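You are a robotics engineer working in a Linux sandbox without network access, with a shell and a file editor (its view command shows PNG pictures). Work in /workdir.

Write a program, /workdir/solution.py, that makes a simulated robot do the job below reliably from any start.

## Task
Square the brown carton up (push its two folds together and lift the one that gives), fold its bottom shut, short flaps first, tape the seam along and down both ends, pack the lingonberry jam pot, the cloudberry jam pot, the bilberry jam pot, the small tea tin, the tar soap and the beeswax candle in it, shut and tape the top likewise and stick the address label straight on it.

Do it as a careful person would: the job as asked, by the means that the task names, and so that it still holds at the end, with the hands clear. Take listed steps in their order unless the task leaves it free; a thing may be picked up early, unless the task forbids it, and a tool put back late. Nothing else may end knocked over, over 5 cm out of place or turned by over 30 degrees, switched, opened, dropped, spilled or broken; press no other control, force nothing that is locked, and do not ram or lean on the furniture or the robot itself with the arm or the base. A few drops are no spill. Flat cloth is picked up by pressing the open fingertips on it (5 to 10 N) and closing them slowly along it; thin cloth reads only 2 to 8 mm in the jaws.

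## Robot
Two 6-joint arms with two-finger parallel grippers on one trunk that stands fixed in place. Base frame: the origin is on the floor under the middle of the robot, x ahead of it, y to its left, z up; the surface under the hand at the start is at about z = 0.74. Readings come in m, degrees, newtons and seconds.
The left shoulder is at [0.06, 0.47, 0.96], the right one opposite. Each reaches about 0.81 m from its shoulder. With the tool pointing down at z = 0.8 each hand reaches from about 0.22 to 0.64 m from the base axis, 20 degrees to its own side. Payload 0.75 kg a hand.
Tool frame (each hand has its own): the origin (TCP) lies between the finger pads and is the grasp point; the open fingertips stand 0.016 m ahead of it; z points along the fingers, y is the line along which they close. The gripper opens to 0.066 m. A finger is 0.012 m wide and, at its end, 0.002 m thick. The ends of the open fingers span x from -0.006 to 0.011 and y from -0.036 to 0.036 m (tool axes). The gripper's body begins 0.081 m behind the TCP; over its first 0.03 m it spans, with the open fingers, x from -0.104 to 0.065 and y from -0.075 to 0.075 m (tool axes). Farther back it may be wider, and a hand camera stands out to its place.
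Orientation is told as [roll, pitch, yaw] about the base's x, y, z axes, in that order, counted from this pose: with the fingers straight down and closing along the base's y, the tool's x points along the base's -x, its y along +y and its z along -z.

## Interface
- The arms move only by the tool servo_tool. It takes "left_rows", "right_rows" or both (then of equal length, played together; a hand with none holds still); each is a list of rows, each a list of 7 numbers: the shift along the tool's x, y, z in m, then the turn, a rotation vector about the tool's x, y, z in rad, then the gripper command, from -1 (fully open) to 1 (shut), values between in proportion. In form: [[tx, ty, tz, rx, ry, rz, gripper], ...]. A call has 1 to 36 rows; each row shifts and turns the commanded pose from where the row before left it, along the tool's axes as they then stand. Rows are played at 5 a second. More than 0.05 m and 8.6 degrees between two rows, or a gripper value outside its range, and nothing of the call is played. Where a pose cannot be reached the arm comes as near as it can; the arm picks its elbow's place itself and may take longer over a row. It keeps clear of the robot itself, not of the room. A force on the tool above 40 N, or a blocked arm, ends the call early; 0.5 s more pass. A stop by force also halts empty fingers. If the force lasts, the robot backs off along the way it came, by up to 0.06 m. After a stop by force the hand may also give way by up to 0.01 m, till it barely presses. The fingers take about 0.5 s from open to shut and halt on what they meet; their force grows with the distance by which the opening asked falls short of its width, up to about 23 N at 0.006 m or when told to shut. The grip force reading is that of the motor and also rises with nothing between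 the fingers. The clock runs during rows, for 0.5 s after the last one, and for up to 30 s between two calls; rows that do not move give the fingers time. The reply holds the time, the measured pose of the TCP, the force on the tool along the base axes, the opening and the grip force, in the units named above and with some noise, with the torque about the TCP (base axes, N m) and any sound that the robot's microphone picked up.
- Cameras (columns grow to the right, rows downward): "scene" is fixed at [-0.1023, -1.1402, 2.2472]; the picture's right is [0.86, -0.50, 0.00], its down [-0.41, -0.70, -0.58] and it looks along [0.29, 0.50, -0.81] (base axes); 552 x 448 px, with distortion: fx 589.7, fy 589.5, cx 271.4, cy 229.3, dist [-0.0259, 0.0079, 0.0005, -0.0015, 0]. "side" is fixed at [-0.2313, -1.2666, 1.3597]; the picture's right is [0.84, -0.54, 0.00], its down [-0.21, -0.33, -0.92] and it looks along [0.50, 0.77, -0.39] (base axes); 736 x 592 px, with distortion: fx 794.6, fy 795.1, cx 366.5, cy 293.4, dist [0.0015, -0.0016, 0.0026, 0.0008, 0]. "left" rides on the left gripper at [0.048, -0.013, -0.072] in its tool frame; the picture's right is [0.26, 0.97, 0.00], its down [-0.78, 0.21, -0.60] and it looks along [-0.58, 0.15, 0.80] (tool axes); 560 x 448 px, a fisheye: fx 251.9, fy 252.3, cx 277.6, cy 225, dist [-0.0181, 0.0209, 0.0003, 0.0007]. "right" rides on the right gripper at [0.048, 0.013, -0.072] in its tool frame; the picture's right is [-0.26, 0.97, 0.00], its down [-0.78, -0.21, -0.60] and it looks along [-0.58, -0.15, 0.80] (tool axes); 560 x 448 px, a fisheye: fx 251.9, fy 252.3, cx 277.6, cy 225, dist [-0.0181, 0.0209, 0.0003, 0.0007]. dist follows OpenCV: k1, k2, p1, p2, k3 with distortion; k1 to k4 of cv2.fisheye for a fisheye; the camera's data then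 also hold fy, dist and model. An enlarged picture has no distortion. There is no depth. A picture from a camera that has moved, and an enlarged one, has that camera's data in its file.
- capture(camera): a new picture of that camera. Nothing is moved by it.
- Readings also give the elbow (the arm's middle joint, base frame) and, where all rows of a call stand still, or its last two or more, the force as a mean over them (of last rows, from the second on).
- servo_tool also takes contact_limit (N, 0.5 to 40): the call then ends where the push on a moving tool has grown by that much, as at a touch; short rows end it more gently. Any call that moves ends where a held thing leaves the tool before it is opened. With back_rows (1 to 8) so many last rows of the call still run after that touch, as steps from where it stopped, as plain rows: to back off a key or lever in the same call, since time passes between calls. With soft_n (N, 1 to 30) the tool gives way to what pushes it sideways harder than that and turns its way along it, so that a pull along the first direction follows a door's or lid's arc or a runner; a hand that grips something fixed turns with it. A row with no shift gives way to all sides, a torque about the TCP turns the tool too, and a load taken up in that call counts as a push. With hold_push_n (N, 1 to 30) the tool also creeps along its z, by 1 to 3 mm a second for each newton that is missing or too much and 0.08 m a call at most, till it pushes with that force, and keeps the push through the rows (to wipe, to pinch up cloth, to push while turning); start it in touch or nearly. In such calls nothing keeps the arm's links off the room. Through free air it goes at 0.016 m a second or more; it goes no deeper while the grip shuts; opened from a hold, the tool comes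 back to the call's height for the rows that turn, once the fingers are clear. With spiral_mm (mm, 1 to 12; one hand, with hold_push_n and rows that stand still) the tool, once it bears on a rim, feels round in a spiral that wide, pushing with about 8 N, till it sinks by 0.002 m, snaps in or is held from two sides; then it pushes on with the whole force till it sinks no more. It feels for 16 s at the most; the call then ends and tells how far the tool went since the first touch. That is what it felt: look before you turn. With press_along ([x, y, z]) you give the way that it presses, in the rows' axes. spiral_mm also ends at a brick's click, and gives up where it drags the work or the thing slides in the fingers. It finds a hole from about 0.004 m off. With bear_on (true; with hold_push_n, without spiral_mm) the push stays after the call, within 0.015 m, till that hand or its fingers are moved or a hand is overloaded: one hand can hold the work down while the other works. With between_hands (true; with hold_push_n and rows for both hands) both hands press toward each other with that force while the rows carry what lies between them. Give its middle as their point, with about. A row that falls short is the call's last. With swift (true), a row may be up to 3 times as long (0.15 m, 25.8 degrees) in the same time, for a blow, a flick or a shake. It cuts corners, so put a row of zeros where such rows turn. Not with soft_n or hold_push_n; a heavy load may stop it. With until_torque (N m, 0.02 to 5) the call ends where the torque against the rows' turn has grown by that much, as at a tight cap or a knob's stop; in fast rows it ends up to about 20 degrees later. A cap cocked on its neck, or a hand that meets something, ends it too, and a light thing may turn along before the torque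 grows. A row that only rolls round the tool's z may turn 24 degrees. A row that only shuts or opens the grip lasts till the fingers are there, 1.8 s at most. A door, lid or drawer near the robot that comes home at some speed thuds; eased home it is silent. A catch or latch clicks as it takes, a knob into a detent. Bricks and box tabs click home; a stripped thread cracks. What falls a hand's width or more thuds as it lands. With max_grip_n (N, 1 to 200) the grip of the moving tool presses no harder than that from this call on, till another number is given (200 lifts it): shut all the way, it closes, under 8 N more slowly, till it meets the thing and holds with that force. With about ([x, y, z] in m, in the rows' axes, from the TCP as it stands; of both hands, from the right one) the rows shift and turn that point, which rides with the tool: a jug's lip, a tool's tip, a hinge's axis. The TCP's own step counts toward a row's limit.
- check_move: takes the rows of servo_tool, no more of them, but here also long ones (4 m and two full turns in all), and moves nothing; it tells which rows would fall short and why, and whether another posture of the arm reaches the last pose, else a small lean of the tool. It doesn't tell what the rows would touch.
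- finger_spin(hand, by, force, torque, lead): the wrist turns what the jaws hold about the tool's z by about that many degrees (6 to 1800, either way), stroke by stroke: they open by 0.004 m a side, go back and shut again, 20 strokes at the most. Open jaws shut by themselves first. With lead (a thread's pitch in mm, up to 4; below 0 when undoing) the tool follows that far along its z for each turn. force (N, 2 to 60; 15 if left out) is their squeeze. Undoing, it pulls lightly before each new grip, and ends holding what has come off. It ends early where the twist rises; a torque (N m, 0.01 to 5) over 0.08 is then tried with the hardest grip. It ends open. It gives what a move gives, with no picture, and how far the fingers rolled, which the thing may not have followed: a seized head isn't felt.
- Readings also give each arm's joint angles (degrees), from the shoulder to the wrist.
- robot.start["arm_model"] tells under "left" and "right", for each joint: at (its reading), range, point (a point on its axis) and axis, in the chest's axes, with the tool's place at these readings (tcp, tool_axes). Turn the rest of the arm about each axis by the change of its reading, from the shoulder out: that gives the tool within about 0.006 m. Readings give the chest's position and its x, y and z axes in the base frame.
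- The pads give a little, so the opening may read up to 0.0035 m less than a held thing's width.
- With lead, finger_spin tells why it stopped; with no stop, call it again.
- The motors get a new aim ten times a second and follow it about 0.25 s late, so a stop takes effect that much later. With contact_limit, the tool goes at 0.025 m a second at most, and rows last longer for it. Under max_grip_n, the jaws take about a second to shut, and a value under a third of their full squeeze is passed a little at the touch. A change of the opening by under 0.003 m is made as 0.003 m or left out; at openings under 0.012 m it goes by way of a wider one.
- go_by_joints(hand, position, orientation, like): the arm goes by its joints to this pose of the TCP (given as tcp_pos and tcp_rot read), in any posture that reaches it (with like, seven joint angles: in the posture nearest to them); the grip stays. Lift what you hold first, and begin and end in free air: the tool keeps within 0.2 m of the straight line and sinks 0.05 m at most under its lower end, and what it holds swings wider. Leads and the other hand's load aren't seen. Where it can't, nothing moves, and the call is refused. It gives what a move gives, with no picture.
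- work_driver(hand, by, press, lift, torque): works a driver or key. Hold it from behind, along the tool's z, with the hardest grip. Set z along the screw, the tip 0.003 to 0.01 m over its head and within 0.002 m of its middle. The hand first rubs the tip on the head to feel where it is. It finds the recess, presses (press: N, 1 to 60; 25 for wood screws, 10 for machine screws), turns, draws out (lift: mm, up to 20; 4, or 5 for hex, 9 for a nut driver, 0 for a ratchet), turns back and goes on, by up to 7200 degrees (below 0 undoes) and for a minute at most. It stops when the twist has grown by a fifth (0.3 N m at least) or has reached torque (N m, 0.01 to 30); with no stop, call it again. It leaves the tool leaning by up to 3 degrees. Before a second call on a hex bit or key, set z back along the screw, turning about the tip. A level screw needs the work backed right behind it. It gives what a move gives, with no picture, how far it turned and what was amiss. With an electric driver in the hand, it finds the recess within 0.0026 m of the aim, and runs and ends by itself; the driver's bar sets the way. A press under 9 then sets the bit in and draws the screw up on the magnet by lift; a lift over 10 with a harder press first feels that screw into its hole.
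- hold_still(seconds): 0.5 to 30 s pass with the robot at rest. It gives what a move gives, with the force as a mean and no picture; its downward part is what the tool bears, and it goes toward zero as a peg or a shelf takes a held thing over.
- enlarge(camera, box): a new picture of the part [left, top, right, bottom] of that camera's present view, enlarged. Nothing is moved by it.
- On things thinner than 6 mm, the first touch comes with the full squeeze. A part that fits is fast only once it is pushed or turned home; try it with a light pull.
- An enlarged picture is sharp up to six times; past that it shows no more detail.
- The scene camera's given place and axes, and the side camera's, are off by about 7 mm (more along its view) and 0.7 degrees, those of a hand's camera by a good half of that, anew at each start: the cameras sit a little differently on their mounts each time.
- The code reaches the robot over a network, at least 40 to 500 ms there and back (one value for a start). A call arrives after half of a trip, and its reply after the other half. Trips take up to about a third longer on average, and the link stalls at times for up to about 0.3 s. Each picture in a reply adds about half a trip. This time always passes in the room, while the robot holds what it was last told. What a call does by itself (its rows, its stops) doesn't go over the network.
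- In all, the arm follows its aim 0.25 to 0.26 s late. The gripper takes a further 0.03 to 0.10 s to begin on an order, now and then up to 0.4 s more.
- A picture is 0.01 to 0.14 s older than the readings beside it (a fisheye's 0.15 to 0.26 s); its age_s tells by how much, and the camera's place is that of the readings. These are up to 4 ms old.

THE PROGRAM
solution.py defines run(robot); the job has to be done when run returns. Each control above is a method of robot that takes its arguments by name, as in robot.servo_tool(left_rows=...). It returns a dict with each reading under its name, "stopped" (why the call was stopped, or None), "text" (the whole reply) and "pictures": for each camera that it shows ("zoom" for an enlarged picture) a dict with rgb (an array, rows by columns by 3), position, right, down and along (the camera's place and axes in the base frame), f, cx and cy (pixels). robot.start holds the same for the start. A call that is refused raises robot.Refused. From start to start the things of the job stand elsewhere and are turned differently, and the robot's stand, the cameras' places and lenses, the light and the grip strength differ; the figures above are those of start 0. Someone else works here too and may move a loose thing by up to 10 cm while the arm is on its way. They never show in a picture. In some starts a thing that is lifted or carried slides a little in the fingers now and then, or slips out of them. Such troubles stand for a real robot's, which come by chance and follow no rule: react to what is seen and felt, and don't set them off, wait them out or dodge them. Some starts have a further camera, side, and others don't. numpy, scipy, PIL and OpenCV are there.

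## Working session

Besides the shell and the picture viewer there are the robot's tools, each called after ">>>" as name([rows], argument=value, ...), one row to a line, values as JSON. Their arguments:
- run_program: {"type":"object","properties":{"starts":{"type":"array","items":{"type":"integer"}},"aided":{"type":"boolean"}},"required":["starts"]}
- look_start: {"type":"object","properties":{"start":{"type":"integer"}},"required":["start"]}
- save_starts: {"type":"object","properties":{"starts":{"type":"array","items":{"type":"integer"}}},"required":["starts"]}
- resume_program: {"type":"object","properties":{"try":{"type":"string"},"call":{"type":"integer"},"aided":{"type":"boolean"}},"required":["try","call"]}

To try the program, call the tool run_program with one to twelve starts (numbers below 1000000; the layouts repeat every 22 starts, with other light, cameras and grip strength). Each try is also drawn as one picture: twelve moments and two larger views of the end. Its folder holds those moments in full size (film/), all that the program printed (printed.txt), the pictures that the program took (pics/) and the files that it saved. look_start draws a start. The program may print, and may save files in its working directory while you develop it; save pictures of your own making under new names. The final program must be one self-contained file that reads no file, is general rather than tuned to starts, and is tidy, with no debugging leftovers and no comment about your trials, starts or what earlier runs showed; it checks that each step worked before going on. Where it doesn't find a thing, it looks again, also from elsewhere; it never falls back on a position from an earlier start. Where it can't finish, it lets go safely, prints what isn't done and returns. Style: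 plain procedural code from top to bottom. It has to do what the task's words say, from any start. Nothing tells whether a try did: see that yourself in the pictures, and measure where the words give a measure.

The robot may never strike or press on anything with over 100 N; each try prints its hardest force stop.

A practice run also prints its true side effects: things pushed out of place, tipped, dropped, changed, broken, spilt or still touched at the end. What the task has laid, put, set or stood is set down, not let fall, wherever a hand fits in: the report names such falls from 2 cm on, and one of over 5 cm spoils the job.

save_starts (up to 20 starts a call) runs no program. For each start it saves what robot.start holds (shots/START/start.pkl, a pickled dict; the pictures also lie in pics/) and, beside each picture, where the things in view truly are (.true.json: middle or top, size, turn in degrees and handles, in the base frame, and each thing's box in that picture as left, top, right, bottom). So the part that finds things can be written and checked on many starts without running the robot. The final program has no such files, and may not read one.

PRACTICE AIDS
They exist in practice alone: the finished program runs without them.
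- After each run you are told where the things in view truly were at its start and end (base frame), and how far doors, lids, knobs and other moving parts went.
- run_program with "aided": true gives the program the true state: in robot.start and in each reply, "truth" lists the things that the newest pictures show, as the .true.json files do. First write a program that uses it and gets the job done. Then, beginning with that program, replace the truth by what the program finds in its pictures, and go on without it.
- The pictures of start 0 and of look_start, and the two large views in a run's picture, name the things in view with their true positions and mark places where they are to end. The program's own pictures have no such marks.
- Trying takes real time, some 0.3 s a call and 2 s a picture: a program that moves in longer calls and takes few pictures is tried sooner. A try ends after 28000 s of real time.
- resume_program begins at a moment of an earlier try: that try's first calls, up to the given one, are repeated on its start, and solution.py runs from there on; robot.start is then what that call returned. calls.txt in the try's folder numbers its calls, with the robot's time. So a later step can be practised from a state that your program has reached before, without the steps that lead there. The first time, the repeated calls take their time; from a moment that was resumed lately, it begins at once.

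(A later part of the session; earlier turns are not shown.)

```bash
cd /workdir && sed -n '150,400p' dev/exp.py | grep -n "def sync" -A 70 | head -120; cat dev/mk.py; ls /tmp/u171.pk /tmp/u163.pk; sed -n '/^GUN_RESTS/,/^def put_gun_back/p' src/e_tape.py
```

```text
67:def sync():
68-    S['now']=S['robot'].start
69-    for h in HANDS: reset_aim(h,tool(h),read_tool(h)); S['grip'][h]=OPEN if gap(h)>0.06 else SHUT
70-def gshot(tag):
71-    call('capture', camera='right'); t=DEV['last'].get('red tape gun')
72-    p,R=tool('right')
73-    log('  SHOT',tag, t and (t['tilt'],t['yaw'],t['centre'],((np.array(t['handles'][0])-p)@R*1000).round(),((np.array(t['centre'])-p)@R*1000).round()), gap('right'), S['now']['right_gripper_force'])
74-def exp9():
75-    sync(); S['offsets']={h:np.zeros(15) for h in HANDS}; sync()
76-    path=easiest_gun_path(75); pose=in_reach('right', raised(path[2], 0.22), 0.565)
77-    start, q0 = S['aim']['right'], joints('right')
78-    q1 = min(postures('right', *pose[:2])[1], key=lambda q: abs(q[4] - q0[4]))
79-    w0, w1 = (p - WRIST_TO_TCP * R[:, 2] for p, R, *_ in (start, pose))
80-    gshot('start')
81-    for s in np.linspace(0.1, 1, 10):
82-        w, q = w0 + s * (w1 - w0), q0 + s * (q1 - q0)
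83-        R = pose_of('right', np.r_[postures('right', w - WRIST_TO_TCP * Z, STRAIGHT_DOWN)[1][0][:3], q[3:]])[1]
84-        go('right',(w + WRIST_TO_TCP * R[:, 2], R), speed=0.15, rate=32); gshot(s)
85-def u163():
86-    S.update(pickle.loads(U163)); sync(); S['gun']=(vec(.509,-.581,TABLE),-14.0); S['box']=(vec(.321,-.125,TABLE),1.0); S['cant']=0
87-    S['goods'].update({'cloudberry jam pot':(vec(.447,-.691,TABLE),0),'beeswax candle':(vec(.352,-.665,TABLE),0),'lingonberry jam pot':(vec(.636,-.51,TABLE),0),SOAP:(vec(.565,-.721,TABLE),-111)})
88-def exp10():
89-    global go
90-    u163(); home=S['gun']; _go=go
91-    def go(hand,*ways,**k):
92-        if len(ways)!=14: return _go(hand,*ways,**k)
93-        for a,b in ((0,1),(1,4),(4,7),(7,8),(8,9),(9,10),(10,12),(12,14)):
94-            ok=_go(hand,*ways[a:b],**k); gshot(b); snap(tool('right')[0]-0.1*Z,0.6,('scene',))
95-            if not ok: break
96-        return ok
97-    find_fallen_gun(home); go=_go
98-    take_gun(home); put_gun_back()
99-U163=b'\x80\x04\x95\x94\x1e\x00\x00\x00\x00\x00\x00}\x94(\x8c\x07offsets\x94}\x94(\x8c\x04left\x94\x8c\x16numpy._core.multiarray\x94\x8c\x0c_reconstruct\x94\x93\x94\x8c\x05numpy\x94\x8c\x07ndarray\x94\x93\x94K\x00\x85\x94C\x01b\x94\x87\x94R\x94(K\x01K\x0f\x85\x94h\x07\x8c\x05dtype\x94\x93\x94\x8c\x02f8\x94\x89\x88\x87\x94R\x94(K\x03\x8c\x01<\x94NNNJ\xff\xff\xff\xffJ\xff\xff\xff\xffK\x00t\x94b\x89Cx\x00\x00\x00\x00\x00\x00\x00\x00\x00\x00\x00\x00\x00\x00\x00\x00\x00\x00\x00\x00\x00\x00\x00\x00\x00\x00\x00\x00\x00\x00\x00\x00\x00\x00\x00\x00\x00\x00\x00\x00\x00\x00\x00\x00\x00\x00\x00\x00\x00\x00\x00\x00\x00\x00\x00\x00\x00\x00\x00\x00\x00\x00\x00\x00\x00\x00\x00\x00\x00\x00\x00\x00\x00\x00\x00\x00\x00\x00\x00\x00\x00\x00\x00\x00\x00\x00\x00\x00\x00\x00\x00\x00\x00\x00\x00\x00\x00\x00\x00\x00\x00\x00\x00\x00\x00\x00\x00\x00\x00\x00\x00\x00\x00\x00\x00\x00\x00\x00\x00\x00\x94t\x94b\x8c\x05right\x94h\x06h\tK\x00\x85\x94h\x0b\x87\x94R\x94(K\x01K\x0f\x85\x94h\x13\x89CxF\x8b\x1a\xcauw\xc4?\xeb94\x98\x05h\xc0?\x89p\x8f\x10\xc7\x10\xc0?\xf8"\xcf\xa5\x13\xa1\x12\xc0E|G\xbb\xc7\x9b\xf1\xbf\x11\x04\xd1<\x92Z\x08\xc0o\x0fO\x04P\xdce\xbf\x13\x11\xa68+,\x87?\xd1\xda\x98z\x95\xccD\xbf\x8a\xfe\xf1\xba\xe7\xebf\xbf0\xf3\xd6\xf3\xa1\x02.?1\xb4\x13\xd1a\xc3W?\r\xd1\xcc\x8e\xd0\x18f?\xa2L\x00\xf2rVn\xbf\x12p\xf3:\x90\x9cY\xbf\x94t\x94bu\x8c\x05doubt\x94h\x06h\tK\x00\x85\x94h\x0b\x87\x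94R\x94(K\x01K\x1eK\x1e\x86\x94h\x13\x89B \x1c\x00\x00\xdd_\x93\xb8\x07\x9d\xe7?\xab\xb7\x12\x00\x88t\xb4\xbew\xc0\x7fV=8\xce\xbe,\xff\xf0{x(\xd2\xbf\x1f\x1a\x81Q\xffo\xf8\xbe\x00\x00\x00\x00\x00\x00\x00\x00\xea.2/@\xdc\x94>\xfe%\xef\xfb\xac1m\xbf\xc7Pa\xdb\xe3\xde]>\x00\x00\x00\x00\x00\x00\x00\x00\x00\x00\x00\x00\x00\x00\x00\x00\x00\x00\x00\x00\x00\x00\x00\x00\x00\x00\x00\x00\x00\x00\x00\x00\x00\x00\x00\x00\x00\x00\x00\x00\x00\x00\x00\x00\x00\x00\x00\x00\x00\x00\x00\x00\x00\x00\x00\x00\x00\x00\x00\x00\x00\x00\x00\x00\x00\x00\x00\x00\x00\x00\x00\x00\x00\x00\x00\x00\x00\x00\x00\x00\x00\x00\x00\x00\x00\x00\x00\x00\x00\x00\x00\x00\x00\x00\x00\x00\x00\x00\x00\x00\x00\x00\x00\x00\x00\x00\x00\x00\x00\x00\x00\x00\x00\x00\x00\x00\x00\x00\x00\x00\x00\x00\x00\x00\x00\x00\x00\x00\x00\x00\x00\x00\x00\x00\x00\x00\x00\x00\x00\x00\x00\x00\x00\x00\x00\x00\x00\x00\x00\x00\x00\x00\x00\x00\x00\x00\x00\x00\x00\x00\x00\x00\x00\x00\x00\x00\x00\x00\xbe\xb7\x12\x00\x88t\xb4\xbe\x8a\xff\xd2ak\xe6\xd5?s\xd84\x1a\xa5X\x91\xbf\xee\xb8\xd1\xe2^\xfe\xe5>\xf9=\x941\x067\xa0\xbf\x00\x00\x00\x00\x00\x00\x00\x80\x14\xd5\x93M\x92\xb1;?\x7f*\x82tk\xafU\xbe"\x8f\xe3F\x17\x9a_?\x00\x00\x00\x00\x00\x00\x00\x80\x00\x00\x00\x00\x00\x00\x00\x80\x00\x00\x00\x00\x00\x00\x00\x80\x00\x00\x00\x00\x00\x00\x00\x80\x00\x00\x00\x00\x00\x00\x00\x80\x00\x00\x00\x00\x00\x00\x00\x80\x00\x00\x00\x00\x00\x00\x00\x80\x00\x00\x00\x00\x00\x00\x00\x80\x00\x00\x00\x00\x00\x00\x00\x80\x00\x00\x00\x00\x00\x00\x00\x80\x00\x00\x00\x00\x00\x00\x00\x80\x00\x00\x00\x00\x00\x00\x00\x80\x00\x00\x00\x00\x00\x00\x00\x80\x00\x00\x00\x00\x00\x00\x00\x80\x00\x00\x00\x00\x00\x00\x00\x80\x00\x00\x00\x00\x00\x00\x00\x80\x00\x00\x00\x00\x00\x00\x00\x80\x00\x00\x00\x00\x00\x00\x00\x80\x00\x00\x00\x00\x00\x00\x00\x80\x00\x00\x00\x00\x00\x00\x00\x80\x00\x00\x00\x00\x00\x00\x00\x80\xd1\xbf\x7fV=8\xce\xbeA\xd84\x1a\xa5X\x91\xbf\x98~\xb0^\xedh\xd5?\x1f\x88D\x95\xa7\xec\xeb>\x8d\x10\x85o\x8b\n\xc1\xbf\x00\x00\x00\x00\x00\x00\x00\x80/\x01\xee\xd5M\x18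]?\xf5\x8c)\x11\x94WM\xbeN\x94\xbcI\xfd\xd0S?\x00\x00\x00\x00\x00\x00\x00\x80\x00\x00\x00\x00\x00\x00\x00\x80\x00\x00\x00\x00\x00\x00\x00\x80\x00\x00\x00\x00\x00\x00\x00\x80\x00\x00\x00\x00\x00\x00\x00\x80\x00\x00\x00\x00\x00\x00\x00\x80\x00\x00\x00\x00\x00\x00\x00\x80\x00\x00\x00\x00\x00\x00\x00\x80\x00\x00\x00\x00\x00\x00\x00\x80\x00\x00\x00\x00\x00\x00\x00\x80\x00\x00\x00\x00\x00\x00\x00\x80\x00\x00\x00\x00\x00\x00\x00\x80\x00\x00\x00\x00\x00\x00\x00\x80\x00\x00\x00\x00\x00\x00\x00\x80\x00\x00\x00\x00\x00\x00\x00\x80\x00\x00\x00\x00\x00\x00\x00\x80\x00\x00\x00\x00\x00\x00\x00\x80\x00\x00\x00\x00\x00\x00\x00\x80\x00\x00\x00\x00\x00\x00\x00\x80\x00\x00\x00\x00\x00\x00\x00\x80\x00\x00\x00\x00\x00\x00\x00\x80\x00\xff\xf0{x(\xd2\xbf\xcd\xb8\xd1\xe2^\xfe\xe5>\xbb\x88D\x95\xa7\xec\xeb>\x14\x9c\x0f\xf5 \xf2\x16@\xbd5,\xf8\xbe\x8e\x0b?\x00\x00\x00\x00\x00\x00\x00\x80\x94U\xcd\xb2\xb0\x86\xa7\xbe6w\xaa\x16\x143\x8b\xbf\x14\x02\xda0Ms\xad\xbe\x00\x00\x00\x00\x00\x00\x00\x80\x00\x00\x00\x00\x00\x00\x00\x80\x00\x00\x00\x00\x00\x00\x00\x80\x00\x00\x00\x00\x00\x00\x00\x80\x00\x00\x00\x00\x00\x00\x00\x80\x00\x00\x00\x00\x00\x00\x00\x80\x00\x00\x00\x00\x00\x00\x00\x80\x00\x00\x00\x00\x00\x00\x00\x80\x00\x00\x00\x00\x00\x00\x00\x80\x00\x00\x00\x00\x00\x00\x00\x80\x00\x00\x00\x00\x00\x00\x00\x80\x00\x00\x00\x00\x00\x00\x00\x80\x00\x00\x00\x00\x00\x00\x00\x80\x00\x00\x00\x00\x00\x00\x00\x80\x00\x00\x00\x00\x00\x00\x00\x80\x00\x00\x00\x00\x00\x00\x00\x80\x00\x00\x00\x00\x00\x00\x00\x80\x00\x00\x00\x00\x00\x00\x00\x80\x00\x00\x00\x00\x00\x00\x00\x80\x00\x00\x00\x00\x00\x00\x00\x80\x00\x00\x00\x00\x00\x00\x00\x80\xf4\x19\x81Q\xffo\xf8\xbe\xa1=\x941\x067\xa0\xbf\xb1\x10\x85o\x8b\n\xc1\xbf?5,\xf8\xbe\x8e\x0b?\x01ml\xe2\x06l\x0f@\x00\x00\x00\x00\x00\x00\x00\x80\xf3\xc0\xbd\x98f\x94\x89?\x95\xd1\xed\xab\x8d\x9d\x10\xbe\x17\xa4\xcd\\0&G\xbf\x00\x00\x00\x00\x00\x00\x00\x80\x00\x00\x00\x00\x00\x00\x00\x80\x00\x00\x00\x00\x00\x00\x00\x80\x00\x00\x00\x00\x00\x00\x00\x80\x00\x00\x00\x00\x00\x00\x00\x80\x00\x00\x00\x00\x00\x00\x00\x80\x00\x00\x00\x00\x00\x00\x00\x80\x00\x00\x00\x00\x00\x00\x00\x80\x00\x00\x00\x00\x00\x00\x00\x80\x00\x00\x00\x00\x00\x00\x00\x80\x00\x00\x00\x00\x00\x00\x00\x80\x00\x00\x00\x00\x00\x00\x00\x80\x00\x00\x00\x00\x00\x00\x00\x80\x00\x00\x00\x00\x00\x00\x00\x80\x00\x00\x00\x00\x00\x00\x00\x80\x00\x00\x00\x00\x00\x00\x00\x80\x00\x00\x00\x00\x00\x00\x00\x80\x00\x00\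x00\x00\x00\x00\x00\x80\x00\x00\x00\x00\x00\x00\x00\x80\x00\x00\x00\x00\x00\x00\x00\x80\x00\x00\x00\x00\x00\x00\x00\x80\x00\x00\x00\x00\x00\x00\x00\x00\x00\x00\x00\x00\x00\x00\x00\x00\x00\x00\x00\x00\x00\x00\x00\x00\x00\x00\x00\x00\x00\x00\x00\x00\x00\x00\x00\x00\x00\x00\x00\x00|\xf2\xb0Pk\xba\x11@\x00\x00\x00\x00\x00\x00\x00\x00\x00\x00\x00\x00\x00\x00\x00\x00\x00\x00\x00\x00\x00\x00\x00\x00\x00\x00\x00\x00\x00\x00\x00\x00\x00\x00\x00\x00\x00\x00\x00\x00\x00\x00\x00\x00\x00\x00\x00\x00\x00\x00\x00\x00\x00\x00\x00\x00\x00\x00\x00\x00\x00\x00\x00\x00\x00\x00\x00\x00\x00\x00\x00\x00\x00\x00\x00\x00\x00\x00\x00\x00\x00\x00\x00\x00\x00\x00\x00\x00\x00\x00\x00\x00\x00\x00\x00\x00\x00\x00\x00\x00\x00\x00\x00\x00\x00\x00\x00\x00\x00\x00\x00\x00\x00\x00\x00\x00\x00\x00\x00\x00\x00\x00\x00\x00\x00\x00\x00\x00\x00\x00\x00\x00\x00\x00\x00\x00\x00\x00\x00\x00\x00\x00\x00\x00\x00\x00\x00\x00\x00\x00\x00\x00\x00\x00\x00\x00\x00\x00\x00\x00\x00\x00\x00\x00\x00\x00\x00\x00\x00\x00\x00\x00\x00\x00\x00\x00\x00\x00\x00\x00\x00\x00\x00\x00\x00\x00\x00\x00\x00\x00\x00\x00\xf7.2/@\xdc\x94>;\xd5\x93M\x92\xb1;?%\x01\xee\xd5M\x18]?\xd0U\xcd\xb2\xb0\x86\xa7\xbe\xf6\xc0\xbd\x98f\x94\x89?\x00\x00\x00\x00\x00\x00\x00\x00C\xa0\x8f\xda\xdb6\x0f?A\x0b\xe5\x9f\x14\xc6\xac=\xfbnS\xea\x04\xb9\xe3>\x00\x00\x00\x00\x00\x00\x00\x00\x00\x00\x00\x00\x00\x00\x00\x00\x00\x00\x00\x00\x00\x00\x00\x00\x00\x00\x00\x00\x00\x00\x00\x00\x00\x00\x00\x00\x00\x00\x00\x00\x00\x00\x00\x00\x00\x00\x00\x00\x00\x00\x00\x00\x00\x00\x00\x00\x00\x00\x00\x00\x00\x00\x00\x00\x00\x00\x00\x00\x00\x00\x00\x00\x00\x00\x00\x00\x00\x00\x00\x00\x00\x00\x00\x00\x00\x00\x00\x00\x00\x00\x00\x00\x00\x00\x00\x00\x00\x00\x00\x00\x00\x00\x00\x00\x00\x00\x00\x00\x00\x00\x00\x00\x00\x00\x00\x00\x00\x00\x00\x00\x00\x00\x00\x00\x00\x00\x00\x00\x00\x00\x00\x00\x00\x00\x00\x00\x00\x00\x00\x00\x00\x00\x00\x00\x00\x00\x00\x00\x00\x00\x00\x00\x00\x00\x00\x00\x00\x00\x00\x00\x00\x00\x00\x00\x00\x00\x00\x00\t&\xef\xfb\xac1m\xbf`*\x82tk\xafU\xbe\x14\x8d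)\x11\x94WM\xbe,w\xaa\x16\x143\x8b\xbf\xa8\xed\xed\xab\x8d\x9d\x10\xbe\x00\x00\x00\x00\x00\x00\x00\x80\xd8\xee\xe4\x9f\x14\xc6\xac===\xd4\x0e\xea\x17\x0f?\xfdr\xf7\xf5\\<">\x00\x00\x00\x00\x00\x00\x00\x80\x00\x00\x00\x00\x00\x00\x00\x80\x00\x00\x00\x00\x00\x00\x00\x80\x00\x00\x00\x00\x00\x00\x00\x80\x00\x00\x00\x00\x00\x00\x00\x80\x00\x00\x00\x00\x00\x00\x00\x80\x00\x00\x00\x00\x00\x00\x00\x80\x00\x00\x00\x00\x00\x00\x00\x80\x00\x00\x00\x00\x00\x00\x00\x80\x00\x00\x00\x00\x00\x00\x00\x80\x00\x00\x00\x00\x00\x00\x00\x80\x00\x00\x00\x00\x00\x00\x00\x80\x00\x00\x00\x00\x00\x00\x00\x80\x00\x00\x00\x00\x00\x00\x00\x80\x00\x00\x00\x00\x00\x00\x00\x80\x00\x00\x00\x00\x00\x00\x00\x80\x00\x00\x00\x00\x00\x00\x00\x80\x00\x00\x00\x00\x00\x00\x00\x80\x00\x00\x00\x00\x00\x00\x00\x80\x00\x00\x00\x00\x00\x00\x00\x80\x00\x00\x00\x00\x00\x00\x00\x80\x80Pa\xdb\xe3\xde]>&\x8f\xe3F\x17\x9a_?I\x94\xbcI\xfd\xd0S?\x1c\x02\xda0Ms\xad\xbe\x16\xa4\xcd\\0&G\xbf\x00\x00\x00\x00\x00\x00\x00\x00\xf8nS\xea\x04\xb9\xe3>\x02s\xf7\xf5\\<">G\x89\xb1\xa8\xb7\xe4\xf4>\x00\x00\x00\x00\x00\x00\x00\x00\x00\x00\x00\x00\x00\x00\x00\x00\x00\x00\x00\x00\x00\x00\x00\x00\x00\x00\x00\x00\x00\x00\x00\x00\x00\x00\x00\x00\x00\x00\x00\x00\x00\x00\x00\x00\x00\x00\x00\x00\x00\x00\x00\x00\x00\x00\x00\x00\x00\x00\x00\x00\x00\x00\x00\x00\x00\x00\x00\x00\x00\x00\x00\x00\x00\x00\x00\x00\x00\x00\x00\x00\x00\x00\x00\x00\x00\x00\x00\x00\x00\x00\x00\x00\x00\x00\x00\x00\x00\x00\x00\x00\x00\x00\x00\x00\x00\x00\x00\x00\x00\x00\x00\x00\x00\x00\x00\x00\x00\x00\x00\x00\x00\x00\x00\x00\x00\x00\x00\x00\x00\x00\x00\x00\x00\x00\x00\x00\x00\x00\x00\x00\x00\x00\x00\x00\x00\x00\x00\x00\x00\x00\x00\x00\x00\x00\x00\x00\x00\x00\x00\x00\x00\x00\x00\x00\x00\x00\x00\x00\x00\x00\x00\x00\x00\x00\x00\x00\x00\x00\x00\x00\x00\x00\x00\x00\x00\x00\x00\x00\x00\x00\x00\x00\x00\x00\x00\x00\x00\x00\x00\x00\x00\x00\x00\x00\x00\x00\x00\x00\x00\x00\x00\x00\x00\x00\x00\x00\x00\x00\x00\x00\x00\x00\x00\x00\x00\x00\x00\x00\x00\x00\x00\x00\x00\x00\x00\x00\x00\x00\x00\x00\x18\xee\xe0P\x8d\xd1\xe9>\x00\x00\x00\x00\x00\x00\x00\x00\x00\x00\x00\x00\x00\x00\x00\x00\x00\x00\x00\x00\x00\x00\x00\x00\x00\x00\x00\x00\x00\x00\x00\x00\x00\x00\x00\x00\x00\x00\x00\x00\x00\x00\x00\x00\x00\x00\x00\x00\x00\x00\x00\x00\x00\x00\x00\x00\x00\x00\x00\x00\x00\x00\x00\x00\x00\x00\x00\x00\x00\x00\x00\x00\x00\x00\x00\x00\x00\x00\x00\x00\x00\x00\x00\x00\x00\x00\x00\x00\x00\x00\x00\x0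0\x00\x00\x00\x00\x00\x00\x00\x00\x00\x00\x00\x00\x00\x00\x00\x00\x00\x00\x00\x00\x00\x00\x00\x00\x00\x00\x00\x00\x00\x00\x00\x00\x00\x00\x00\x00\x00\x00\x00\x00\x00\x00\x00\x00\x00\x00\x00\x00\x00\x00\x00\x00\x00\x00\x00\x00\x00\x00\x00\x00\x00\x00\x00\x00\x00\x00\x00\x00\x00\x00\x00\x00\x00\x00\x00\x00\x00\x00\x00\x00\x00\x00\x00\x00\x00\x00\x00\x00\x00\x00\x00\x00\x00\x00\x00\x00\x00\x00\x00\x00\x00\x00\x00\x00\x00\x00\x00\x00\x00\x00\x00\x00\x00\x00\x00\x00\x00\x00\x00\x00\x00\x00\x00\x00\x00\x00\x00\x00\x00\x00\x00\x00\x00\x00\x00\x00\x00\x00\x00\x00\x00\x00\x00\x00\x00\x00\x00\x00\x18\xee\xe0P\x8d\xd1\xe9>\x00\x00\x00\x00\x00\x00\x00\x00\x00\x00\x00\x00\x00\x00\x00\x00\x00\x00\x00\x00\x00\x00\x00\x00\x00\x00\x00\x00\x00\x00\x00\x00\x00\x00\x00\x00\x00\x00\x00\x00\x00\x00\x00\x00\x00\x00\x00\x00\x00\x00\x00\x00\x00\x00\x00\x00\x00\x00\x00\x00\x00\x00\x00\x00\x00\x00\x00\x00\x00\x00\x00\x00\x00\x00\x00\x00\x00\x00\x00\x00\x00\x00\x00\x00\x00\x00\x00\x00\x00\x00\x00\x00\x00\x00\x00\x00\x00\x00\x00\x00\x00\x00\x00\x00\x00\x00\x00\x00\x00\x00\x00\x00\x00\x00\x00\x00\x00\x00\x00\x00\x00\x00\x00\x00\x00\x00\x00\x00\x00\x00\x00\x00\x00\x00\x00\x00\x00\x00\x00\x00\x00\x00\x00\x00\x00\x00\x00\x00\x00\x00\x00\x00\x00\x00\x00\x00\x00\x00\x00\x00\x00\x00\x00\x00\x00\x00\x00\x00\x00\x00\x00\x00\x00\x00\x00\x00\x00\x00\x00\x00\x00\x00\x00\x00\x00\x00\x00\x00\x00\x00\x00\x00\x00\x00\x00\x00\x00\x00\x00\x00\x00\x00\x00\x00\x00\x00\x00\x00\x00\x00\x00\x00\x00\x00\x00\x00\x00\x00\x00\x00\x00\x00\x00\x00\x00\x00\x00\x00\x00\x00\x00\x00\x00\x00\x00\x00\x00\x00\x00\x00\x18\xee\xe0P\x8d\xd1\xe9>\x00\x00\x00\x00\x00\x00\x00\x00\x00\x00\x00\x00\x00\x00\x00\x00\x00\x00\x00\x00\x00\x00\x00\x00\x00\x00\x00\x00\x00\x00\x00\x00\x00\x00\x00\x00\x00\x00\x00\x00\x00\x00\x00\x00\x00\x00\x00\x00\x00\x00\x00\x00\x00\x00\x00\x00\x00\x00\x00\x00\x00\x00\x00\x00\x00\x00\x00\x00\x00\x00\x00\x00\x00\x00\x00\x00\x00\x00\x00\x00\x00\x00\x00\x00\x00\x00\x00\x00\x00\x00\x00\x00\x00\x00\x00\x00\x00\x00\x00\x00\x00\x00\x00\x00\x00\x00\x00\x00\x00\x00\x00\x00\x00\x00\x00\x00\x00\x00\x00\x00\x00\x00\x00\x00\x00\x00\x00\x00\x00\x00\x00\x00\x00\x00\x00\x00\x00\x00\x00\x00\x00\x00\x00\x00\x00\x00\x00\x00\x00\x00\x00\x00\x00\x00\x00\x00\x00\x00\x00\x00\x00\x00\x00\x00\x00\x00\x00\x00\x00\x00\x00\x00\x00\x00\x00\x00\x00\x00\x00\x00\x00\x00\x00\x00\x00\x00\x00\x00\x00\x00\x00\x00\x00\x00\x00\x00\x00\x00\x0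0\x00\x00\x00\x00\x00\x00\x00\x00\x00\x00\x00\x00\x00\x00\x00\x00\x00\x00\x00\x00\x00\x00\x00\x00\x00\x00\x00\x00\x00\x00\x00\x00\x00\x00\x00\x00\x00\x00\x00\x00\x00\xdd!\x8bU\xff\xf7\x02?\x00\x00\x00\x00\x00\x00\x00\x00\x00\x00\x00\x00\x00\x00\x00\x00\x00\x00\x00\x00\x00\x00\x00\x00\x00\x00\x00\x00\x00\x00\x00\x00\x00\x00\x00\x00\x00\x00\x00\x00\x00\x00\x00\x00\x00\x00\x00\x00\x00\x00\x00\x00\x00\x00\x00\x00\x00\x00\x00\x00\x00\x00\x00\x00\x00\x00\x00\x00\x00\x00\x00\x00\x00\x00\x00\x00\x00\x00\x00\x00\x00\x00\x00\x00\x00\x00\x00\x00\x00\x00\x00\x00\x00\x00\x00\x00\x00\x00\x00\x00\x00\x00\x00\x00\x00\x00\x00\x00\x00\x00\x00\x00\x00\x00\x00\x00\x00\x00\x00\x00\x00\x00\x00\x00\x00\x00\x00\x00\x00\x00\x00\x00\x00\x00\x00\x00\x00\x00\x00\x00\x00\x00\x00\x00\x00\x00\x00\x00\x00\x00\x00\x00\x00\x00\x00\x00\x00\x00\x00\x00\x00\x00\x00\x00\x00\x00\x00\x00\x00\x00\x00\x00\x00\x00\x00\x00\x00\x00\x00\x00\x00\x00\x00\x00\x00\x00\x00\x00\x00\x00\x00\x00\x00\x00\x00\x00\x00\x00\x00\x00\x00\x00\x00\x00\x00\x00\x00\x00\x00\x00\x00\x00\x00\x00\x00\x00\x00\x00\x00\x00\x00\x00\x00\x00\x00\x00\x00\x00\x00\x00\x00\x00\x00\x00\x00\x00\x00\x00\x00\x00\xdd!\x8bU\xff\xf7\x02?\x00\x00\x00\x00\x00\x00\x00\x00\x00\x00\x00\x00\x00\x00\x00\x00\x00\x00\x00\x00\x00\x00\x00\x00\x00\x00\x00\x00\x00\x00\x00\x00\x00\x00\x00\x00\x00\x00\x00\x00\x00\x00\x00\x00\x00\x00\x00\x00\x00\x00\x00\x00\x00\x00\x00\x00\x00\x00\x00\x00\x00\x00\x00\x00\x00\x00\x00\x00\x00\x00\x00\x00\x00\x00\x00\x00\x00\x00\x00\x00\x00\x00\x00\x00\x00\x00\x00\x00\x00\x00\x00\x00\x00\x00\x00\x00\x00\x00\x00\x00\x00\x00\x00\x00\x00\x00\x00\x00\x00\x00\x00\x00\x00\x00\x00\x00\x00\x00\x00\x00\x00\x00\x00\x00\x00\x00\x00\x00\x00\x00\x00\x00\x00\x00\x00\x00\x00\x00\x00\x00\x00\x00\x00\x00\x00\x00\x00\x00\x00\x00\x00\x00\x00\x00\x00\x00\x00\x00\x00\x00\x00\x00\x00\x00\x00\x00\x00\x00\x00\x00\x00\x00\x00\x00\x00\x00\x00\x00\x00\x00\x00\x00\x00\x00\x00\x00\x00\x00\x00\x00\x00\x00\x00\x00\x00\x00\x00\x00\x00\x00\x00\x00\x00\x00\x00\x00\x00\x00\x00\x00\x00\x00\x00\x00\x00\x00\x00\x00\x00\x00\x00\x00\x00\x00\x00\x00\x00\x00\x00\x00\x00\x00\x00\x00\x00\x00\x00\x00\x00\x00\xdd!\x8bU\xff\xf7\x02?\x00\x00\x00\x00\x00\x00\x00\x00\x00\x00\x00\x00\x00\x00\x00\x00\x00\x00\x00\x00\x00\x00\x00\x00\x00\x00\x00\x00\x00\x00\x00\x00\x00\x00\x00\x00\x00\x00\x00\x00\x00\x00\x00\x00\x00\x00\x00\x00\x00\x00\x00\x00\x00\x00\x00\x00\x00\x00\x00\x00\x00\x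00\x00\x00\x00\x00\x00\x00\x00\x00\x00\x00\x00\x00\x00\x00\x00\x00\x00\x00\x00\x00\x00\x00\x00\x00\x00\x00\x00\x00\x00\x00\x00\x00\x00\x00\x00\x00\x00\x00\x00\x00\x00\x00\x00\x00\x00\x00\x00\x00\x00\x00\x00\x00\x00\x00\x00\x00\x00\x00\x00\x00\x00\x00\x00\x00\x00\x00\x00\x00\x00\x00\x00\x00\x00\x00\x00\x00\x00\x00\x00\x00\x00\x00\x00\x00\x00\x00\x00\x00\x00\x00\x00\x00\x00\x00\x00\x00\x00\x00\x00\x00\x00\x00\x00\x00\x00\x00\x00\x00\x00\x00\x00\x00\x00\x00\x00\x00\x00\x00\x00\x00\x00\x00\x00\x00\x00\x00\x00\x00\x00\x00\x00\x00\x00\x00\x00\x00\x00\x00\x00\x00\x00\x00\x00\x00\x00\x00\x00\x00\x00\x00\x00\x00\x00\x00\x00\x00\x00\x00\x00\x00\x00\x00\x00\x00\x00\x00\x00\x00\x00\x00\x00\x00\x00\x00\x00\x00\x00\x00%D\xcf\x1eq\xc9\xe2?g|\xf9\x7f#zv?\x12\x1e\xe0\xd8\'Bq?i\xad\x19\xde\x9fv|\xbf4\xec\xefE\x00\xa6\x8c\xbf|{U-\x04k\x8d?\x01\xbel2B\x9f\t?\xa3\x13yH\xbe\xf8k\xbf\x93e<v\x8c\xc6\x08?\x16|O\xbb\x0eZ\x01\xbf5L!\x94\xdc\xf2\xf2\xbe\x8d\xc9\x87F\x84\xff\xe6>}\xe6\xf3+4\t\xea>\xa8\x7f\x88.XJ\xd7>\xf7\x1b\xc6B\xa9\xc7\xe0>\x00\x00\x00\x00\x00\x00\x00\x00\x00\x00\x00\x00\x00\x00\x00\x00\x00\x00\x00\x00\x00\x00\x00\x00\x00\x00\x00\x00\x00\x00\x00\x00\x00\x00\x00\x00\x00\x00\x00\x00\x00\x00\x00\x00\x00\x00\x00\x00\x00\x00\x00\x00\x00\x00\x00\x00\x00\x00\x00\x00\x00\x00\x00\x00\x00\x00\x00\x00\x00\x00\x00\x00\x00\x00\x00\x00\x00\x00\x00\x00\x00\x00\x00\x00\x00\x00\x00\x00\x00\x00\x00\x00\x00\x00\x00\x00\x00\x00\x00\x00\x00\x00\x00\x00\x00\x00\x00\x00\x00\x00\x00\x00\x00\x00\x00\x00\x00\x00\x00\x008\x8d\xf9\x7f#zv?\xde\x96\x9d?\x91N\xc4?\x0e\xc9\xfbe\xed\x0f\xb2\xbf\x1cO\xedL\xa115\xbf\x7f\xf1\x97o\xcc\xd2\x96\xbf\xba\x06\xd7\x1e\x86CY\xbf\xf4\xcd\xbc\xc2W\xa30\xbf\xfbX"U\x9d\xfe\xff\xbe\x95\x81Q&\xf1RE?+\xd3\xa9\x7fRn\xe5\xbe\xd5&E\x9a\xfc\xae\xff\xbe\xe0\xbeP\xc7}\xdc\xf5\xbeV\xb5\xce{t\xb1\x1c\xbf\xb6\xe3\xbd\xed8"+\xbf\xac_t\x1f\x87j\xca>\x00\x00\x00\x00\x00\x00\x00\x80\x00\x00\x00\x00\x00\x00\x00\x80\x00\x00\x00\x00\x00\x00\x00\x80\x00\x00\x00\x00\x00\x00\x00\x80\x00\x00\x00\x00\x00\x00\x00\x80\x00\x00\x00\x00\x00\x00\x00\x80\x00\x00\x00\x00\x00\x00\x00\x80\x00\x00\x00\x00\x00\x00\x00\x80\x00\x00\x00\x00\x00\x00\x00\x80\x00\x00\x00\x00\x00\x00\x00\x80\x00\x00\x00\x00\x00\x00\x00\x80\x00\x00\x00\x00\x00\x00\x00\x80\x00\x00\x00\x00\x00\x00\x00\x80\x00\x00\x00\x00\x00\x00\x00\x80\x00\x00\x00\x00\x00\x00\x00\x80{y\xe0\xd8\'Bq?\xf3\xc7\xfbe\xed\x0f\xb2\xbf\xff\xff<\xbagH\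xc7?h\x86P7i\xe5[\xbf\xe9\xc8v\xe1\x80L\xc1\xbf\x83\x19r_\xebb/\xbft\x95\xe6\x03\xb5zD?\xe3\xadY\xad\xc6\x88\xf4\xbe\xf4\xe8S\x80\x15\x90;?\xf3\xa6r\xa0$\xa1\x17\xbfa\x91\x87\xce 9\n\xbf\xeff\x96<)\t\xf4\xbe\xfb\xd8l\xa7\xe1+\xfe>\xdd\'%2\xa9\xaa\xe7\xbeN$\xa3\x89\'b\xcd>\x00\x00\x00\x00\x00\x00\x00\x00\x00\x00\x00\x00\x00\x00\x00\x00\x00\x00\x00\x00\x00\x00\x00\x00\x00\x00\x00\x00\x00\x00\x00\x00\x00\x00\x00\x00\x00\x00\x00\x00\x00\x00\x00\x00\x00\x00\x00\x00\x00\x00\x00\x00\x00\x00\x00\x00\x00\x00\x00\x00\x00\x00\x00\x00\x00\x00\x00\x00\x00\x00\x00\x00\x00\x00\x00\x00\x00\x00\x00\x00\x00\x00\x00\x00\x00\x00\x00\x00\x00\x00\x00\x00\x00\x00\x00\x00\x00\x00\x00\x00\x00\x00\x00\x00\x00\x00\x00\x00\x00\x00\x00\x00\x00\x00\x00\x00\x00\x00\x00\x00P\xc3\x19\xde\x9fv|\xbf_\x9f\xedL\xa115\xbf\xac\x97P7i\xe5[\xbf\x91\nq\x86*\x1b\xb1?\xcc\xd8-\x05\xa9>M\xbf\xae\x99g\x8dO\xa4\x9f\xbf\xe1C=\x03\xc7"\xed\xbe\xa1\xea\x96\xe7\x9b\x13"\xbf!JD\xb9\r\xd0\xbe>\t!\xe5\x0b/\x19\xcb>~\xdb\xa7;\x82\x87"?W\xcd%\xd9\xff\x91\xe1>\x19\xb4\xbe\x9b\x00\xa2/?\xb0\x8e(\xfcT\x11\xf8\xbe\xbf=P\xe0\xb0\xf7\x01\xbf\x00\x00\x00\x00\x00\x00\x00\x80\x00\x00\x00\x00\x00\x00\x00\x80\x00\x00\x00\x00\x00\x00\x00\x80\x00\x00\x00\x00\x00\x00\x00\x80\x00\x00\x00\x00\x00\x00\x00\x80\x00\x00\x00\x00\x00\x00\x00\x80\x00\x00\x00\x00\x00\x00\x00\x80\x00\x00\x00\x00\x00\x00\x00\x80\x00\x00\x00\x00\x00\x00\x00\x80\x00\x00\x00\x00\x00\x00\x00\x80\x00\x00\x00\x00\x00\x00\x00\x80\x00\x00\x00\x00\x00\x00\x00\x80\x00\x00\x00\x00\x00\x00\x00\x80\x00\x00\x00\x00\x00\x00\x00\x80\x00\x00\x00\x00\x00\x00\x00\x80\x9c\x1f\xf0E\x00\xa6\x8c\xbf\xca\xf5\x97o\xcc\xd2\x96\xbf \xc8v\xe1\x80L\xc1\xbf\xa4$.\x05\xa9>M\xbf\xcb\xb1\xe9\xf9\xaa\xc3\xc8?\xef\xdb[I\xff\xc2{?^~\xd9r\xb6\x8f2\xbf\x82N\xebX\x06M\x16?\xb3k\x14uuyI\xbf`\xbeGUE\xd9$?C\xbf\xffT\xd1\xd7\xf8>\xbf\xe1\xa3\xec\xb5\xd1\xee>\xbf\x93\xb1\xe7H\xd2\xd5\xbe\xe9\xaeQUXa\xfc\xbe<|\xe9X\xf2\xc1\xd8>\x00\x00\x00\x00\x00\x00\x00\x00\x00\x00\x00\x00\x00\x00\x00\x00\x00\x00\x00\x00\x00\x00\x00\x00\x00\x00\x00\x00\x00\x00\x00\x00\x00\x00\x00\x00\x00\x00\x00\x00\x00\x00\x00\x00\x00\x00\x00\x00\x00\x00\x00\x00\x00\x00\x00\x00\x00\x00\x00\x00\x00\x00\x00\x00\x00\x00\x00\x00\x00\x00\x00\x00\x00\x00\x00\x00\x00\x00\x00\x00\x00\x00\x00\x00\x00\x00\x00\x00\x00\x00\x00\x00\x00\x00\x00\x00\x00\x00\x00\x00\x00\x00\x00\x00\x00\x00\x00\x00\x00\x00\x00\x00\x00\x00\x00\x00\x00\x00\x00\x00\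x0b\x81U-\x04k\x8d?`\xe6\xd6\x1e\x86CY\xbf\xe5\xcar_\xebb/\xbfF\x98g\x8dO\xa4\x9f\xbfX\xd9[I\xff\xc2{?t\xd2\x1d\x0b\'5\xcb?\xf4)\x14$\x10\x02\xf1>+SQ,\x15m\xc0>\x17\xac\xbd\t\xe4\x83\xa3\xbeO\x88D\xe9j.\x06?E\xa4\xf0\xfa\xd9\xe10\xbf\x1e\xab\x90\xba2\x0b\xd6>\x17\x8f\xe4\xa4{\x83\n\xbf\xba8\xac\xc9\x87\xfa\x14?\x1c\x1d\xb3\xf9u\xb6_\xbf\x00\x00\x00\x00\x00\x00\x00\x00\x00\x00\x00\x00\x00\x00\x00\x00\x00\x00\x00\x00\x00\x00\x00\x00\x00\x00\x00\x00\x00\x00\x00\x00\x00\x00\x00\x00\x00\x00\x00\x00\x00\x00\x00\x00\x00\x00\x00\x00\x00\x00\x00\x00\x00\x00\x00\x00\x00\x00\x00\x00\x00\x00\x00\x00\x00\x00\x00\x00\x00\x00\x00\x00\x00\x00\x00\x00\x00\x00\x00\x00\x00\x00\x00\x00\x00\x00\x00\x00\x00\x00\x00\x00\x00\x00\x00\x00\x00\x00\x00\x00\x00\x00\x00\x00\x00\x00\x00\x00\x00\x00\x00\x00\x00\x00\x00\x00\x00\x00\x00\x00\xa9\xf7l2B\x9f\t?k\xce\xbc\xc2W\xa30\xbf\x8a\x97\xe6\x03\xb5zD?*>=\x03\xc7"\xed\xbe.\x83\xd9r\xb6\x8f2\xbf.K\x14$\x10\x02\xf1>\xfc\xde\xe0lt\xcc\xdb>\xa7q7\xe7\xa4\xb8\x90\xbe\xb5\xfckl\xd3\n\xb7>\x0c\x90[\xd8$\x17m\xbeY\xb9\xab\xbb\xa1\xb0\x94\xbe\x19!\xde\t)\xfe~\xbe/\xc0\xb6\x9e\x07\xfdZ\xbe\xefK\x02\xa2\xcb\xbe\xa2\xbe{q\x94\xda\xe5Pj>\x00\x00\x00\x00\x00\x00\x00\x80\x00\x00\x00\x00\x00\x00\x00\x80\x00\x00\x00\x00\x00\x00\x00\x80\x00\x00\x00\x00\x00\x00\x00\x80\x00\x00\x00\x00\x00\x00\x00\x80\x00\x00\x00\x00\x00\x00\x00\x80\x00\x00\x00\x00\x00\x00\x00\x80\x00\x00\x00\x00\x00\x00\x00\x80\x00\x00\x00\x00\x00\x00\x00\x80\x00\x00\x00\x00\x00\x00\x00\x80\x00\x00\x00\x00\x00\x00\x00\x80\x00\x00\x00\x00\x00\x00\x00\x80\x00\x00\x00\x00\x00\x00\x00\x80\x00\x00\x00\x00\x00\x00\x00\x80\x00\x00\x00\x00\x00\x00\x00\x80\xb4\x13yH\xbe\xf8k\xbf\xfa6"U\x9d\xfe\xff\xbe\xe5?Y\xad\xc6\x88\xf4\xbeH\xef\x96\xe7\x9b\x13"\xbf\xf7*\xebX\x06M\x16?\x1c\xdbQ,\x15m\xc0>{S7\xe7\xa4\xb8\x90\xbe\x15\xa8G\x9c\xe8`\xf9>\xd4\x7f\\\x0c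 \x99\x92\xbe\x10\x1e\x91\xf2y\x92\x89>R\x1f"ex\xe5\x94\xbe\xef\xffq.\xf0\xdfv\xbe\xf2\x19\xde\nF\x10\xa8\xbe\x10:\xe9Yj\x1eW>\x16\'\x17\xcf}\xfck>\x00\x00\x00\x00\x00\x00\x00\x00\x00\x00\x00\x00\x00\x00\x00\x00\x00\x00\x00\x00\x00\x00\x00\x00\x00\x00\x00\x00\x00\x00\x00\x00\x00\x00\x00\x00\x00\x00\x00\x00\x00\x00\x00\x00\x00\x00\x00\x00\x00\x00\x00\x00\x00\x00\x00\x00\x00\x00\x00\x00\x00\x00\x00\x00\x00\x00\x00\x00\x00\x00\x00\x00\x00\x00\x00\x00\x00\x00\x00\x00\x00\x00\x00\x00\x00\x00\x00\x00\x00\x00\x00\x00\x00\x00\x00\x00\x00\x00\x00\x00\x00\x00\x00\x00\x00\x00\x00\x00\x00\x00\x00\x00\x00\x00\x00\x00\x00\x00\x00\x00H\xae<v\x8c\xc6\x08?\xe2\x81Q&\xf1RE?\xab\xe7S\x80\x15\x90;?JfE\xb9\r\xd0\xbe>\xc1k\x14uuyI\xbf\x8c\xff\xbe\t\xe4\x83\xa3\xbe\xad\xf8kl\xd3\n\xb7>\r\xb2\\\x0c \x99\x92\xbe\xd4\x07\xdb\x06i$\xe2>E\x87\xf7[\xd5\xae~>\x1c\x9e\x8aA\x12q\x94\xbe\xc7m\x00\xfb2 \xc0>\xc7I\xa0\xf5\x981\x97\xbeh\xe7<\xe8y\xc0\x9f\xbe\xd4\x06\x9e\xbe\xfd?i>\x00\x00\x00\x00\x00\x00\x00\x00\x00\x00\x00\x00\x00\x00\x00\x00\x00\x00\x00\x00\x00\x00\x00\x00\x00\x00\x00\x00\x00\x00\x00\x00\x00\x00\x00\x00\x00\x00\x00\x00\x00\x00\x00\x00\x00\x00\x00\x00\x00\x00\x00\x00\x00\x00\x00\x00\x00\x00\x00\x00\x00\x00\x00\x00\x00\x00\x00\x00\x00\x00\x00\x00\x00\x00\x00\x00\x00\x00\x00\x00\x00\x00\x00\x00\x00\x00\x00\x00\x00\x00\x00\x00\x00\x00\x00\x00\x00\x00\x00\x00\x00\x00\x00\x00\x00\x00\x00\x00\x00\x00\x00\x00\x00\x00\x00\x00\x00\x00\x00\x00\x97\x89O\xbb\x0eZ\x01\xbfN\xc9\xa9\x7fRn\xe5\xbe3\xa4r\xa0$\xa1\x17\xbf@\x1b\xe5\x0b/\x19\xcb>\xb4\xbcGUE\xd9$?\xea\x88D\xe9j.\x06?\xe1X[\xd8$\x17m\xbeJ,\x91\xf2y\x92\x89>\xb1\x9e\xf7[\xd5\xae~>ML\xcfo\xce\xd9\xc7>XpC\xdf\xd4\x05\x82\xbe\x03\xb55M\xc7\x17\xa6>\xfc\xa7\x02\xd5l\x0c)>t\x9e\xcd\xbcQW\xcd\xbe\xe9d\x9c\xdc\xe2\xae\x95\xbe\x00\x00\x00\x00\x00\x00\x00\x00\x00\x00\x00\x00\x00\x00\x00\x00\x00\x00\x00\x00\x00\x00\x00\x00\x00\x00\x00\x00\x00\x00\x00\x00\x00\x00\x00\x00\x00\x00\x00\x00\x00\x00\x00\x00\x00\x00\x00\x00\x00\x00\x00\x00\x00\x00\x00\x00\x00\x00\x00\x00\x00\x00\x00\x00\x00\x00\x00\x00\x00\x00\x00\x00\x00\x00\x00\x00\x00\x00\x00\x00\x00\x00\x00\x00\x00\x00\x00\x00\x00\x00\x00\x00\x00\x00\x00\x00\x00\x00\x00\x00\x00\x00\x00\x00\x00\x00\x00\x00\x00\x00\x00\x00\x00\x00\x00\x00\x00\x00\x00\x00I\xb7!\x94\xdc\xf2\xf2\xber0E\x9a\xfc\xae\xff\xbe\xea\x9c\x87\xce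 9\n\xbf\xc1\xdb\xa7;\x82\x87"?$\xe2\xffT\xd1\xd7\xf8>\xd9\xa4\xf0\xfa\xd9\xe10\xbf\xf7\xbb\xab\xbb\xa1\xb0\x94\xbe\xcc\xf6!ex\xe5\x94\xbe\xd1\xa9\x8aA\x12q\x94\xbe\x80lC\xdf\xd4\x05\x82\xbe\xc35>\xe3\x01\xf1\xc8>B#\x18\x8c\\\x02\x7f>P\x14R\xfaC\xf8\xc5>\xf4=\xfd\xfb\x8c\xfa\x91>\xcb\xf2F\xa1\xcd\xfd\xb3>\x00\x00\x00\x00\x00\x00\x00\x00\x00\x00\x00\x00\x00\x00\x00\x00\x00\x00\x00\x00\x00\x00\x00\x00\x00\x00\x00\x00\x00\x00\x00\x00\x00\x00\x00\x00\x00\x00\x00\x00\x00\x00\x00\x00\x00\x00\x00\x00\x00\x00\x00\x00\x00\x00\x00\x00\x00\x00\x00\x00\x00\x00\x00\x00\x00\x00\x00\x00\x00\x00\x00\x00\x00\x00\x00\x00\x00\x00\x00\x00\x00\x00\x00\x00\x00\x00\x00\x00\x00\x00\x00\x00\x00\x00\x00\x00\x00\x00\x00\x00\x00\x00\x00\x00\x00\x00\x00\x00\x00\x00\x00\x00\x00\x00\x00\x00\x00\x00\x00\x00N\xaf\x87F\x84\xff\xe6>\x9c\xd3P\xc7}\xdc\xf5\xbe\xdaU\x96<)\t\xf4\xber\xd1%\xd9\xff\x91\xe1>\xbc\xd8\xa3\xec\xb5\xd1\xee>\xda\xb8\x90\xba2\x0b\xd6>\xc3\x0f\xde\t)\xfe~\xbe\x9d\xf0q.\xf0\xdfv\xbehm\x00\xfb2 \xc0>B\xb45M\xc7\x17\xa6>\x90$\x18\x8c\\\x02\x7f>\xc5\x9b\xa2\xf5\x96:\xc7>\xb6dp\xe8\x92\x1f\x84>\xd4\x15!\xdd\xf8,\x92\xbeTD\xd4\\\xaf<H>\x00\x00\x00\x00\x00\x00\x00\x00\x00\x00\x00\x00\x00\x00\x00\x00\x00\x00\x00\x00\x00\x00\x00\x00\x00\x00\x00\x00\x00\x00\x00\x00\x00\x00\x00\x00\x00\x00\x00\x00\x00\x00\x00\x00\x00\x00\x00\x00\x00\x00\x00\x00\x00\x00\x00\x00\x00\x00\x00\x00\x00\x00\x00\x00\x00\x00\x00\x00\x00\x00\x00\x00\x00\x00\x00\x00\x00\x00\x00\x00\x00\x00\x00\x00\x00\x00\x00\x00\x00\x00\x00\x00\x00\x00\x00\x00\x00\x00\x00\x00\x00\x00\x00\x00\x00\x00\x00\x00\x00\x00\x00\x00\x00\x00\x00\x00\x00\x00\x00\x00\\>\xf3+4\t\xea>x\xb4\xce{t\xb1\x1c\xbf\xf2\xc1l\xa7\xe1+\xfe>u\xb4\xbe\x9b\x00\xa2/?\xba1\xb1\xe7H\xd2\xd5\xbe\xe5\x95\xe4\xa4{\x83\n\xbf\x14&\xb7\x9e\x07\xfdZ\xbe$\t\xde\nF\x10\xa8\xbe\xc8Q\xa0\xf5\x981\x97\xbe\xaf3\x03\xd5l\x0c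)>\xda\x13R\xfaC\xf8\xc5>\x97ap\xe8\x92\x1f\x84>\x05%\xa9\x118\xba\xe3>\x06\xcb\xe8\xe3\x88\xe5\x9a>$\xdf\xf6\xe0\xa3^\x9a\xbe\x00\x00\x00\x00\x00\x00\x00\x00\x00\x00\x00\x00\x00\x00\x00\x00\x00\x00\x00\x00\x00\x00\x00\x00\x00\x00\x00\x00\x00\x00\x00\x00\x00\x00\x00\x00\x00\x00\x00\x00\x00\x00\x00\x00\x00\x00\x00\x00\x00\x00\x00\x00\x00\x00\x00\x00\x00\x00\x00\x00\x00\x00\x00\x00\x00\x00\x00\x00\x00\x00\x00\x00\x00\x00\x00\x00\x00\x00\x00\x00\x00\x00\x00\x00\x00\x00\x00\x00\x00\x00\x00\x00\x00\x00\x00\x00\x00\x00\x00\x00\x00\x00\x00\x00\x00\x00\x00\x00\x00\x00\x00\x00\x00\x00\x00\x00\x00\x00\x00\x00p\x00\x89.XJ\xd7>\xe2\xe5\xbd\xed8"+\xbf\x8cm%2\xa9\xaa\xe7\xbe\x07\x8e(\xfcT\x11\xf8\xbe6\x80QUXa\xfc\xbe\x9e5\xac\xc9\x87\xfa\x14?\xf0R\x02\xa2\xcb\xbe\xa2\xbe\x9b\xc4\xe8Yj\x1eW>\xd0\xf9<\xe8y\xc0\x9f\xbe\xde\x9d\xcd\xbcQW\xcd\xbeP@\xfd\xfb\x8c\xfa\x91>\xbc\x18!\xdd\xf8,\x92\xbe=\xcd\xe8\xe3\x88\xe5\x9a>\x98\xf1\xa5\xc8@\x1a\xee>\xc0|\xa3\x88\xd8\xfb\x81\xbe\x00\x00\x00\x00\x00\x00\x00\x00\x00\x00\x00\x00\x00\x00\x00\x00\x00\x00\x00\x00\x00\x00\x00\x00\x00\x00\x00\x00\x00\x00\x00\x00\x00\x00\x00\x00\x00\x00\x00\x00\x00\x00\x00\x00\x00\x00\x00\x00\x00\x00\x00\x00\x00\x00\x00\x00\x00\x00\x00\x00\x00\x00\x00\x00\x00\x00\x00\x00\x00\x00\x00\x00\x00\x00\x00\x00\x00\x00\x00\x00\x00\x00\x00\x00\x00\x00\x00\x00\x00\x00\x00\x00\x00\x00\x00\x00\x00\x00\x00\x00\x00\x00\x00\x00\x00\x00\x00\x00\x00\x00\x00\x00\x00\x00\x00\x00\x00\x00\x00\x00\xfd\xe2\xc6B\xa9\xc7\xe0>K\x0et\x1f\x87j\xca>H\xc7\xa5\x89\'b\xcd>\xfaFP\xe0\xb0\xf7\x01\xbf\xbdQ\xe8X\xf2\xc1\xd8>\xd9\x1c\xb3\xf9u\xb6_\xbfE\xbb\x95\xda\xe5Pj>\xba\xe8\x15\xcf}\xfck>\xf8\x9e\x9e\xbe\xfd?i>\x94f\x9c\xdc\xe2\xae\x95\xbe\x07\xf1F\xa1\xcd\xfd\xb3>\n\xe9\xd4\\\xaf<H>\x14\xea\xf6\xe0\xa3^\x9a\xbe\x9f\x9b\xa3\x88\xd8\xfb\x81\xbe\x83\xdc\nUEf\x02?\x94t\x94b\x8c\x04tone\x94}\x94(h\x03h\x06h\tK\x00\x85\x94h\x0b\x87\x94R\x94(K\x01K\x03\x85\x94h\x13\x89C\x18H\xe1z\x14\xaeG\xe1?333333\xb3?\xecQ\xb8\x1e\x85\xeb\x13@\x94t\x94bh\x18h\x06h\tK\x00\x85\x94h\x0b\x87\x94R\x94(K\x01K\x03\x85\x94h\x10\x8c\x02f4\x94\x89\x88\x87\x94R\x94(K\x03h\x14NNNJ\xff\xff\xff\xffJ\xff\xff\xff\xffK\x00t\x94b\x89C\x0c\xf0\xa6\x08?\x80\xd8\x91=l\xf1\x97@\x94t\x94buu.'
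< truncated lines 34-213 >

def put_gun_back():
```

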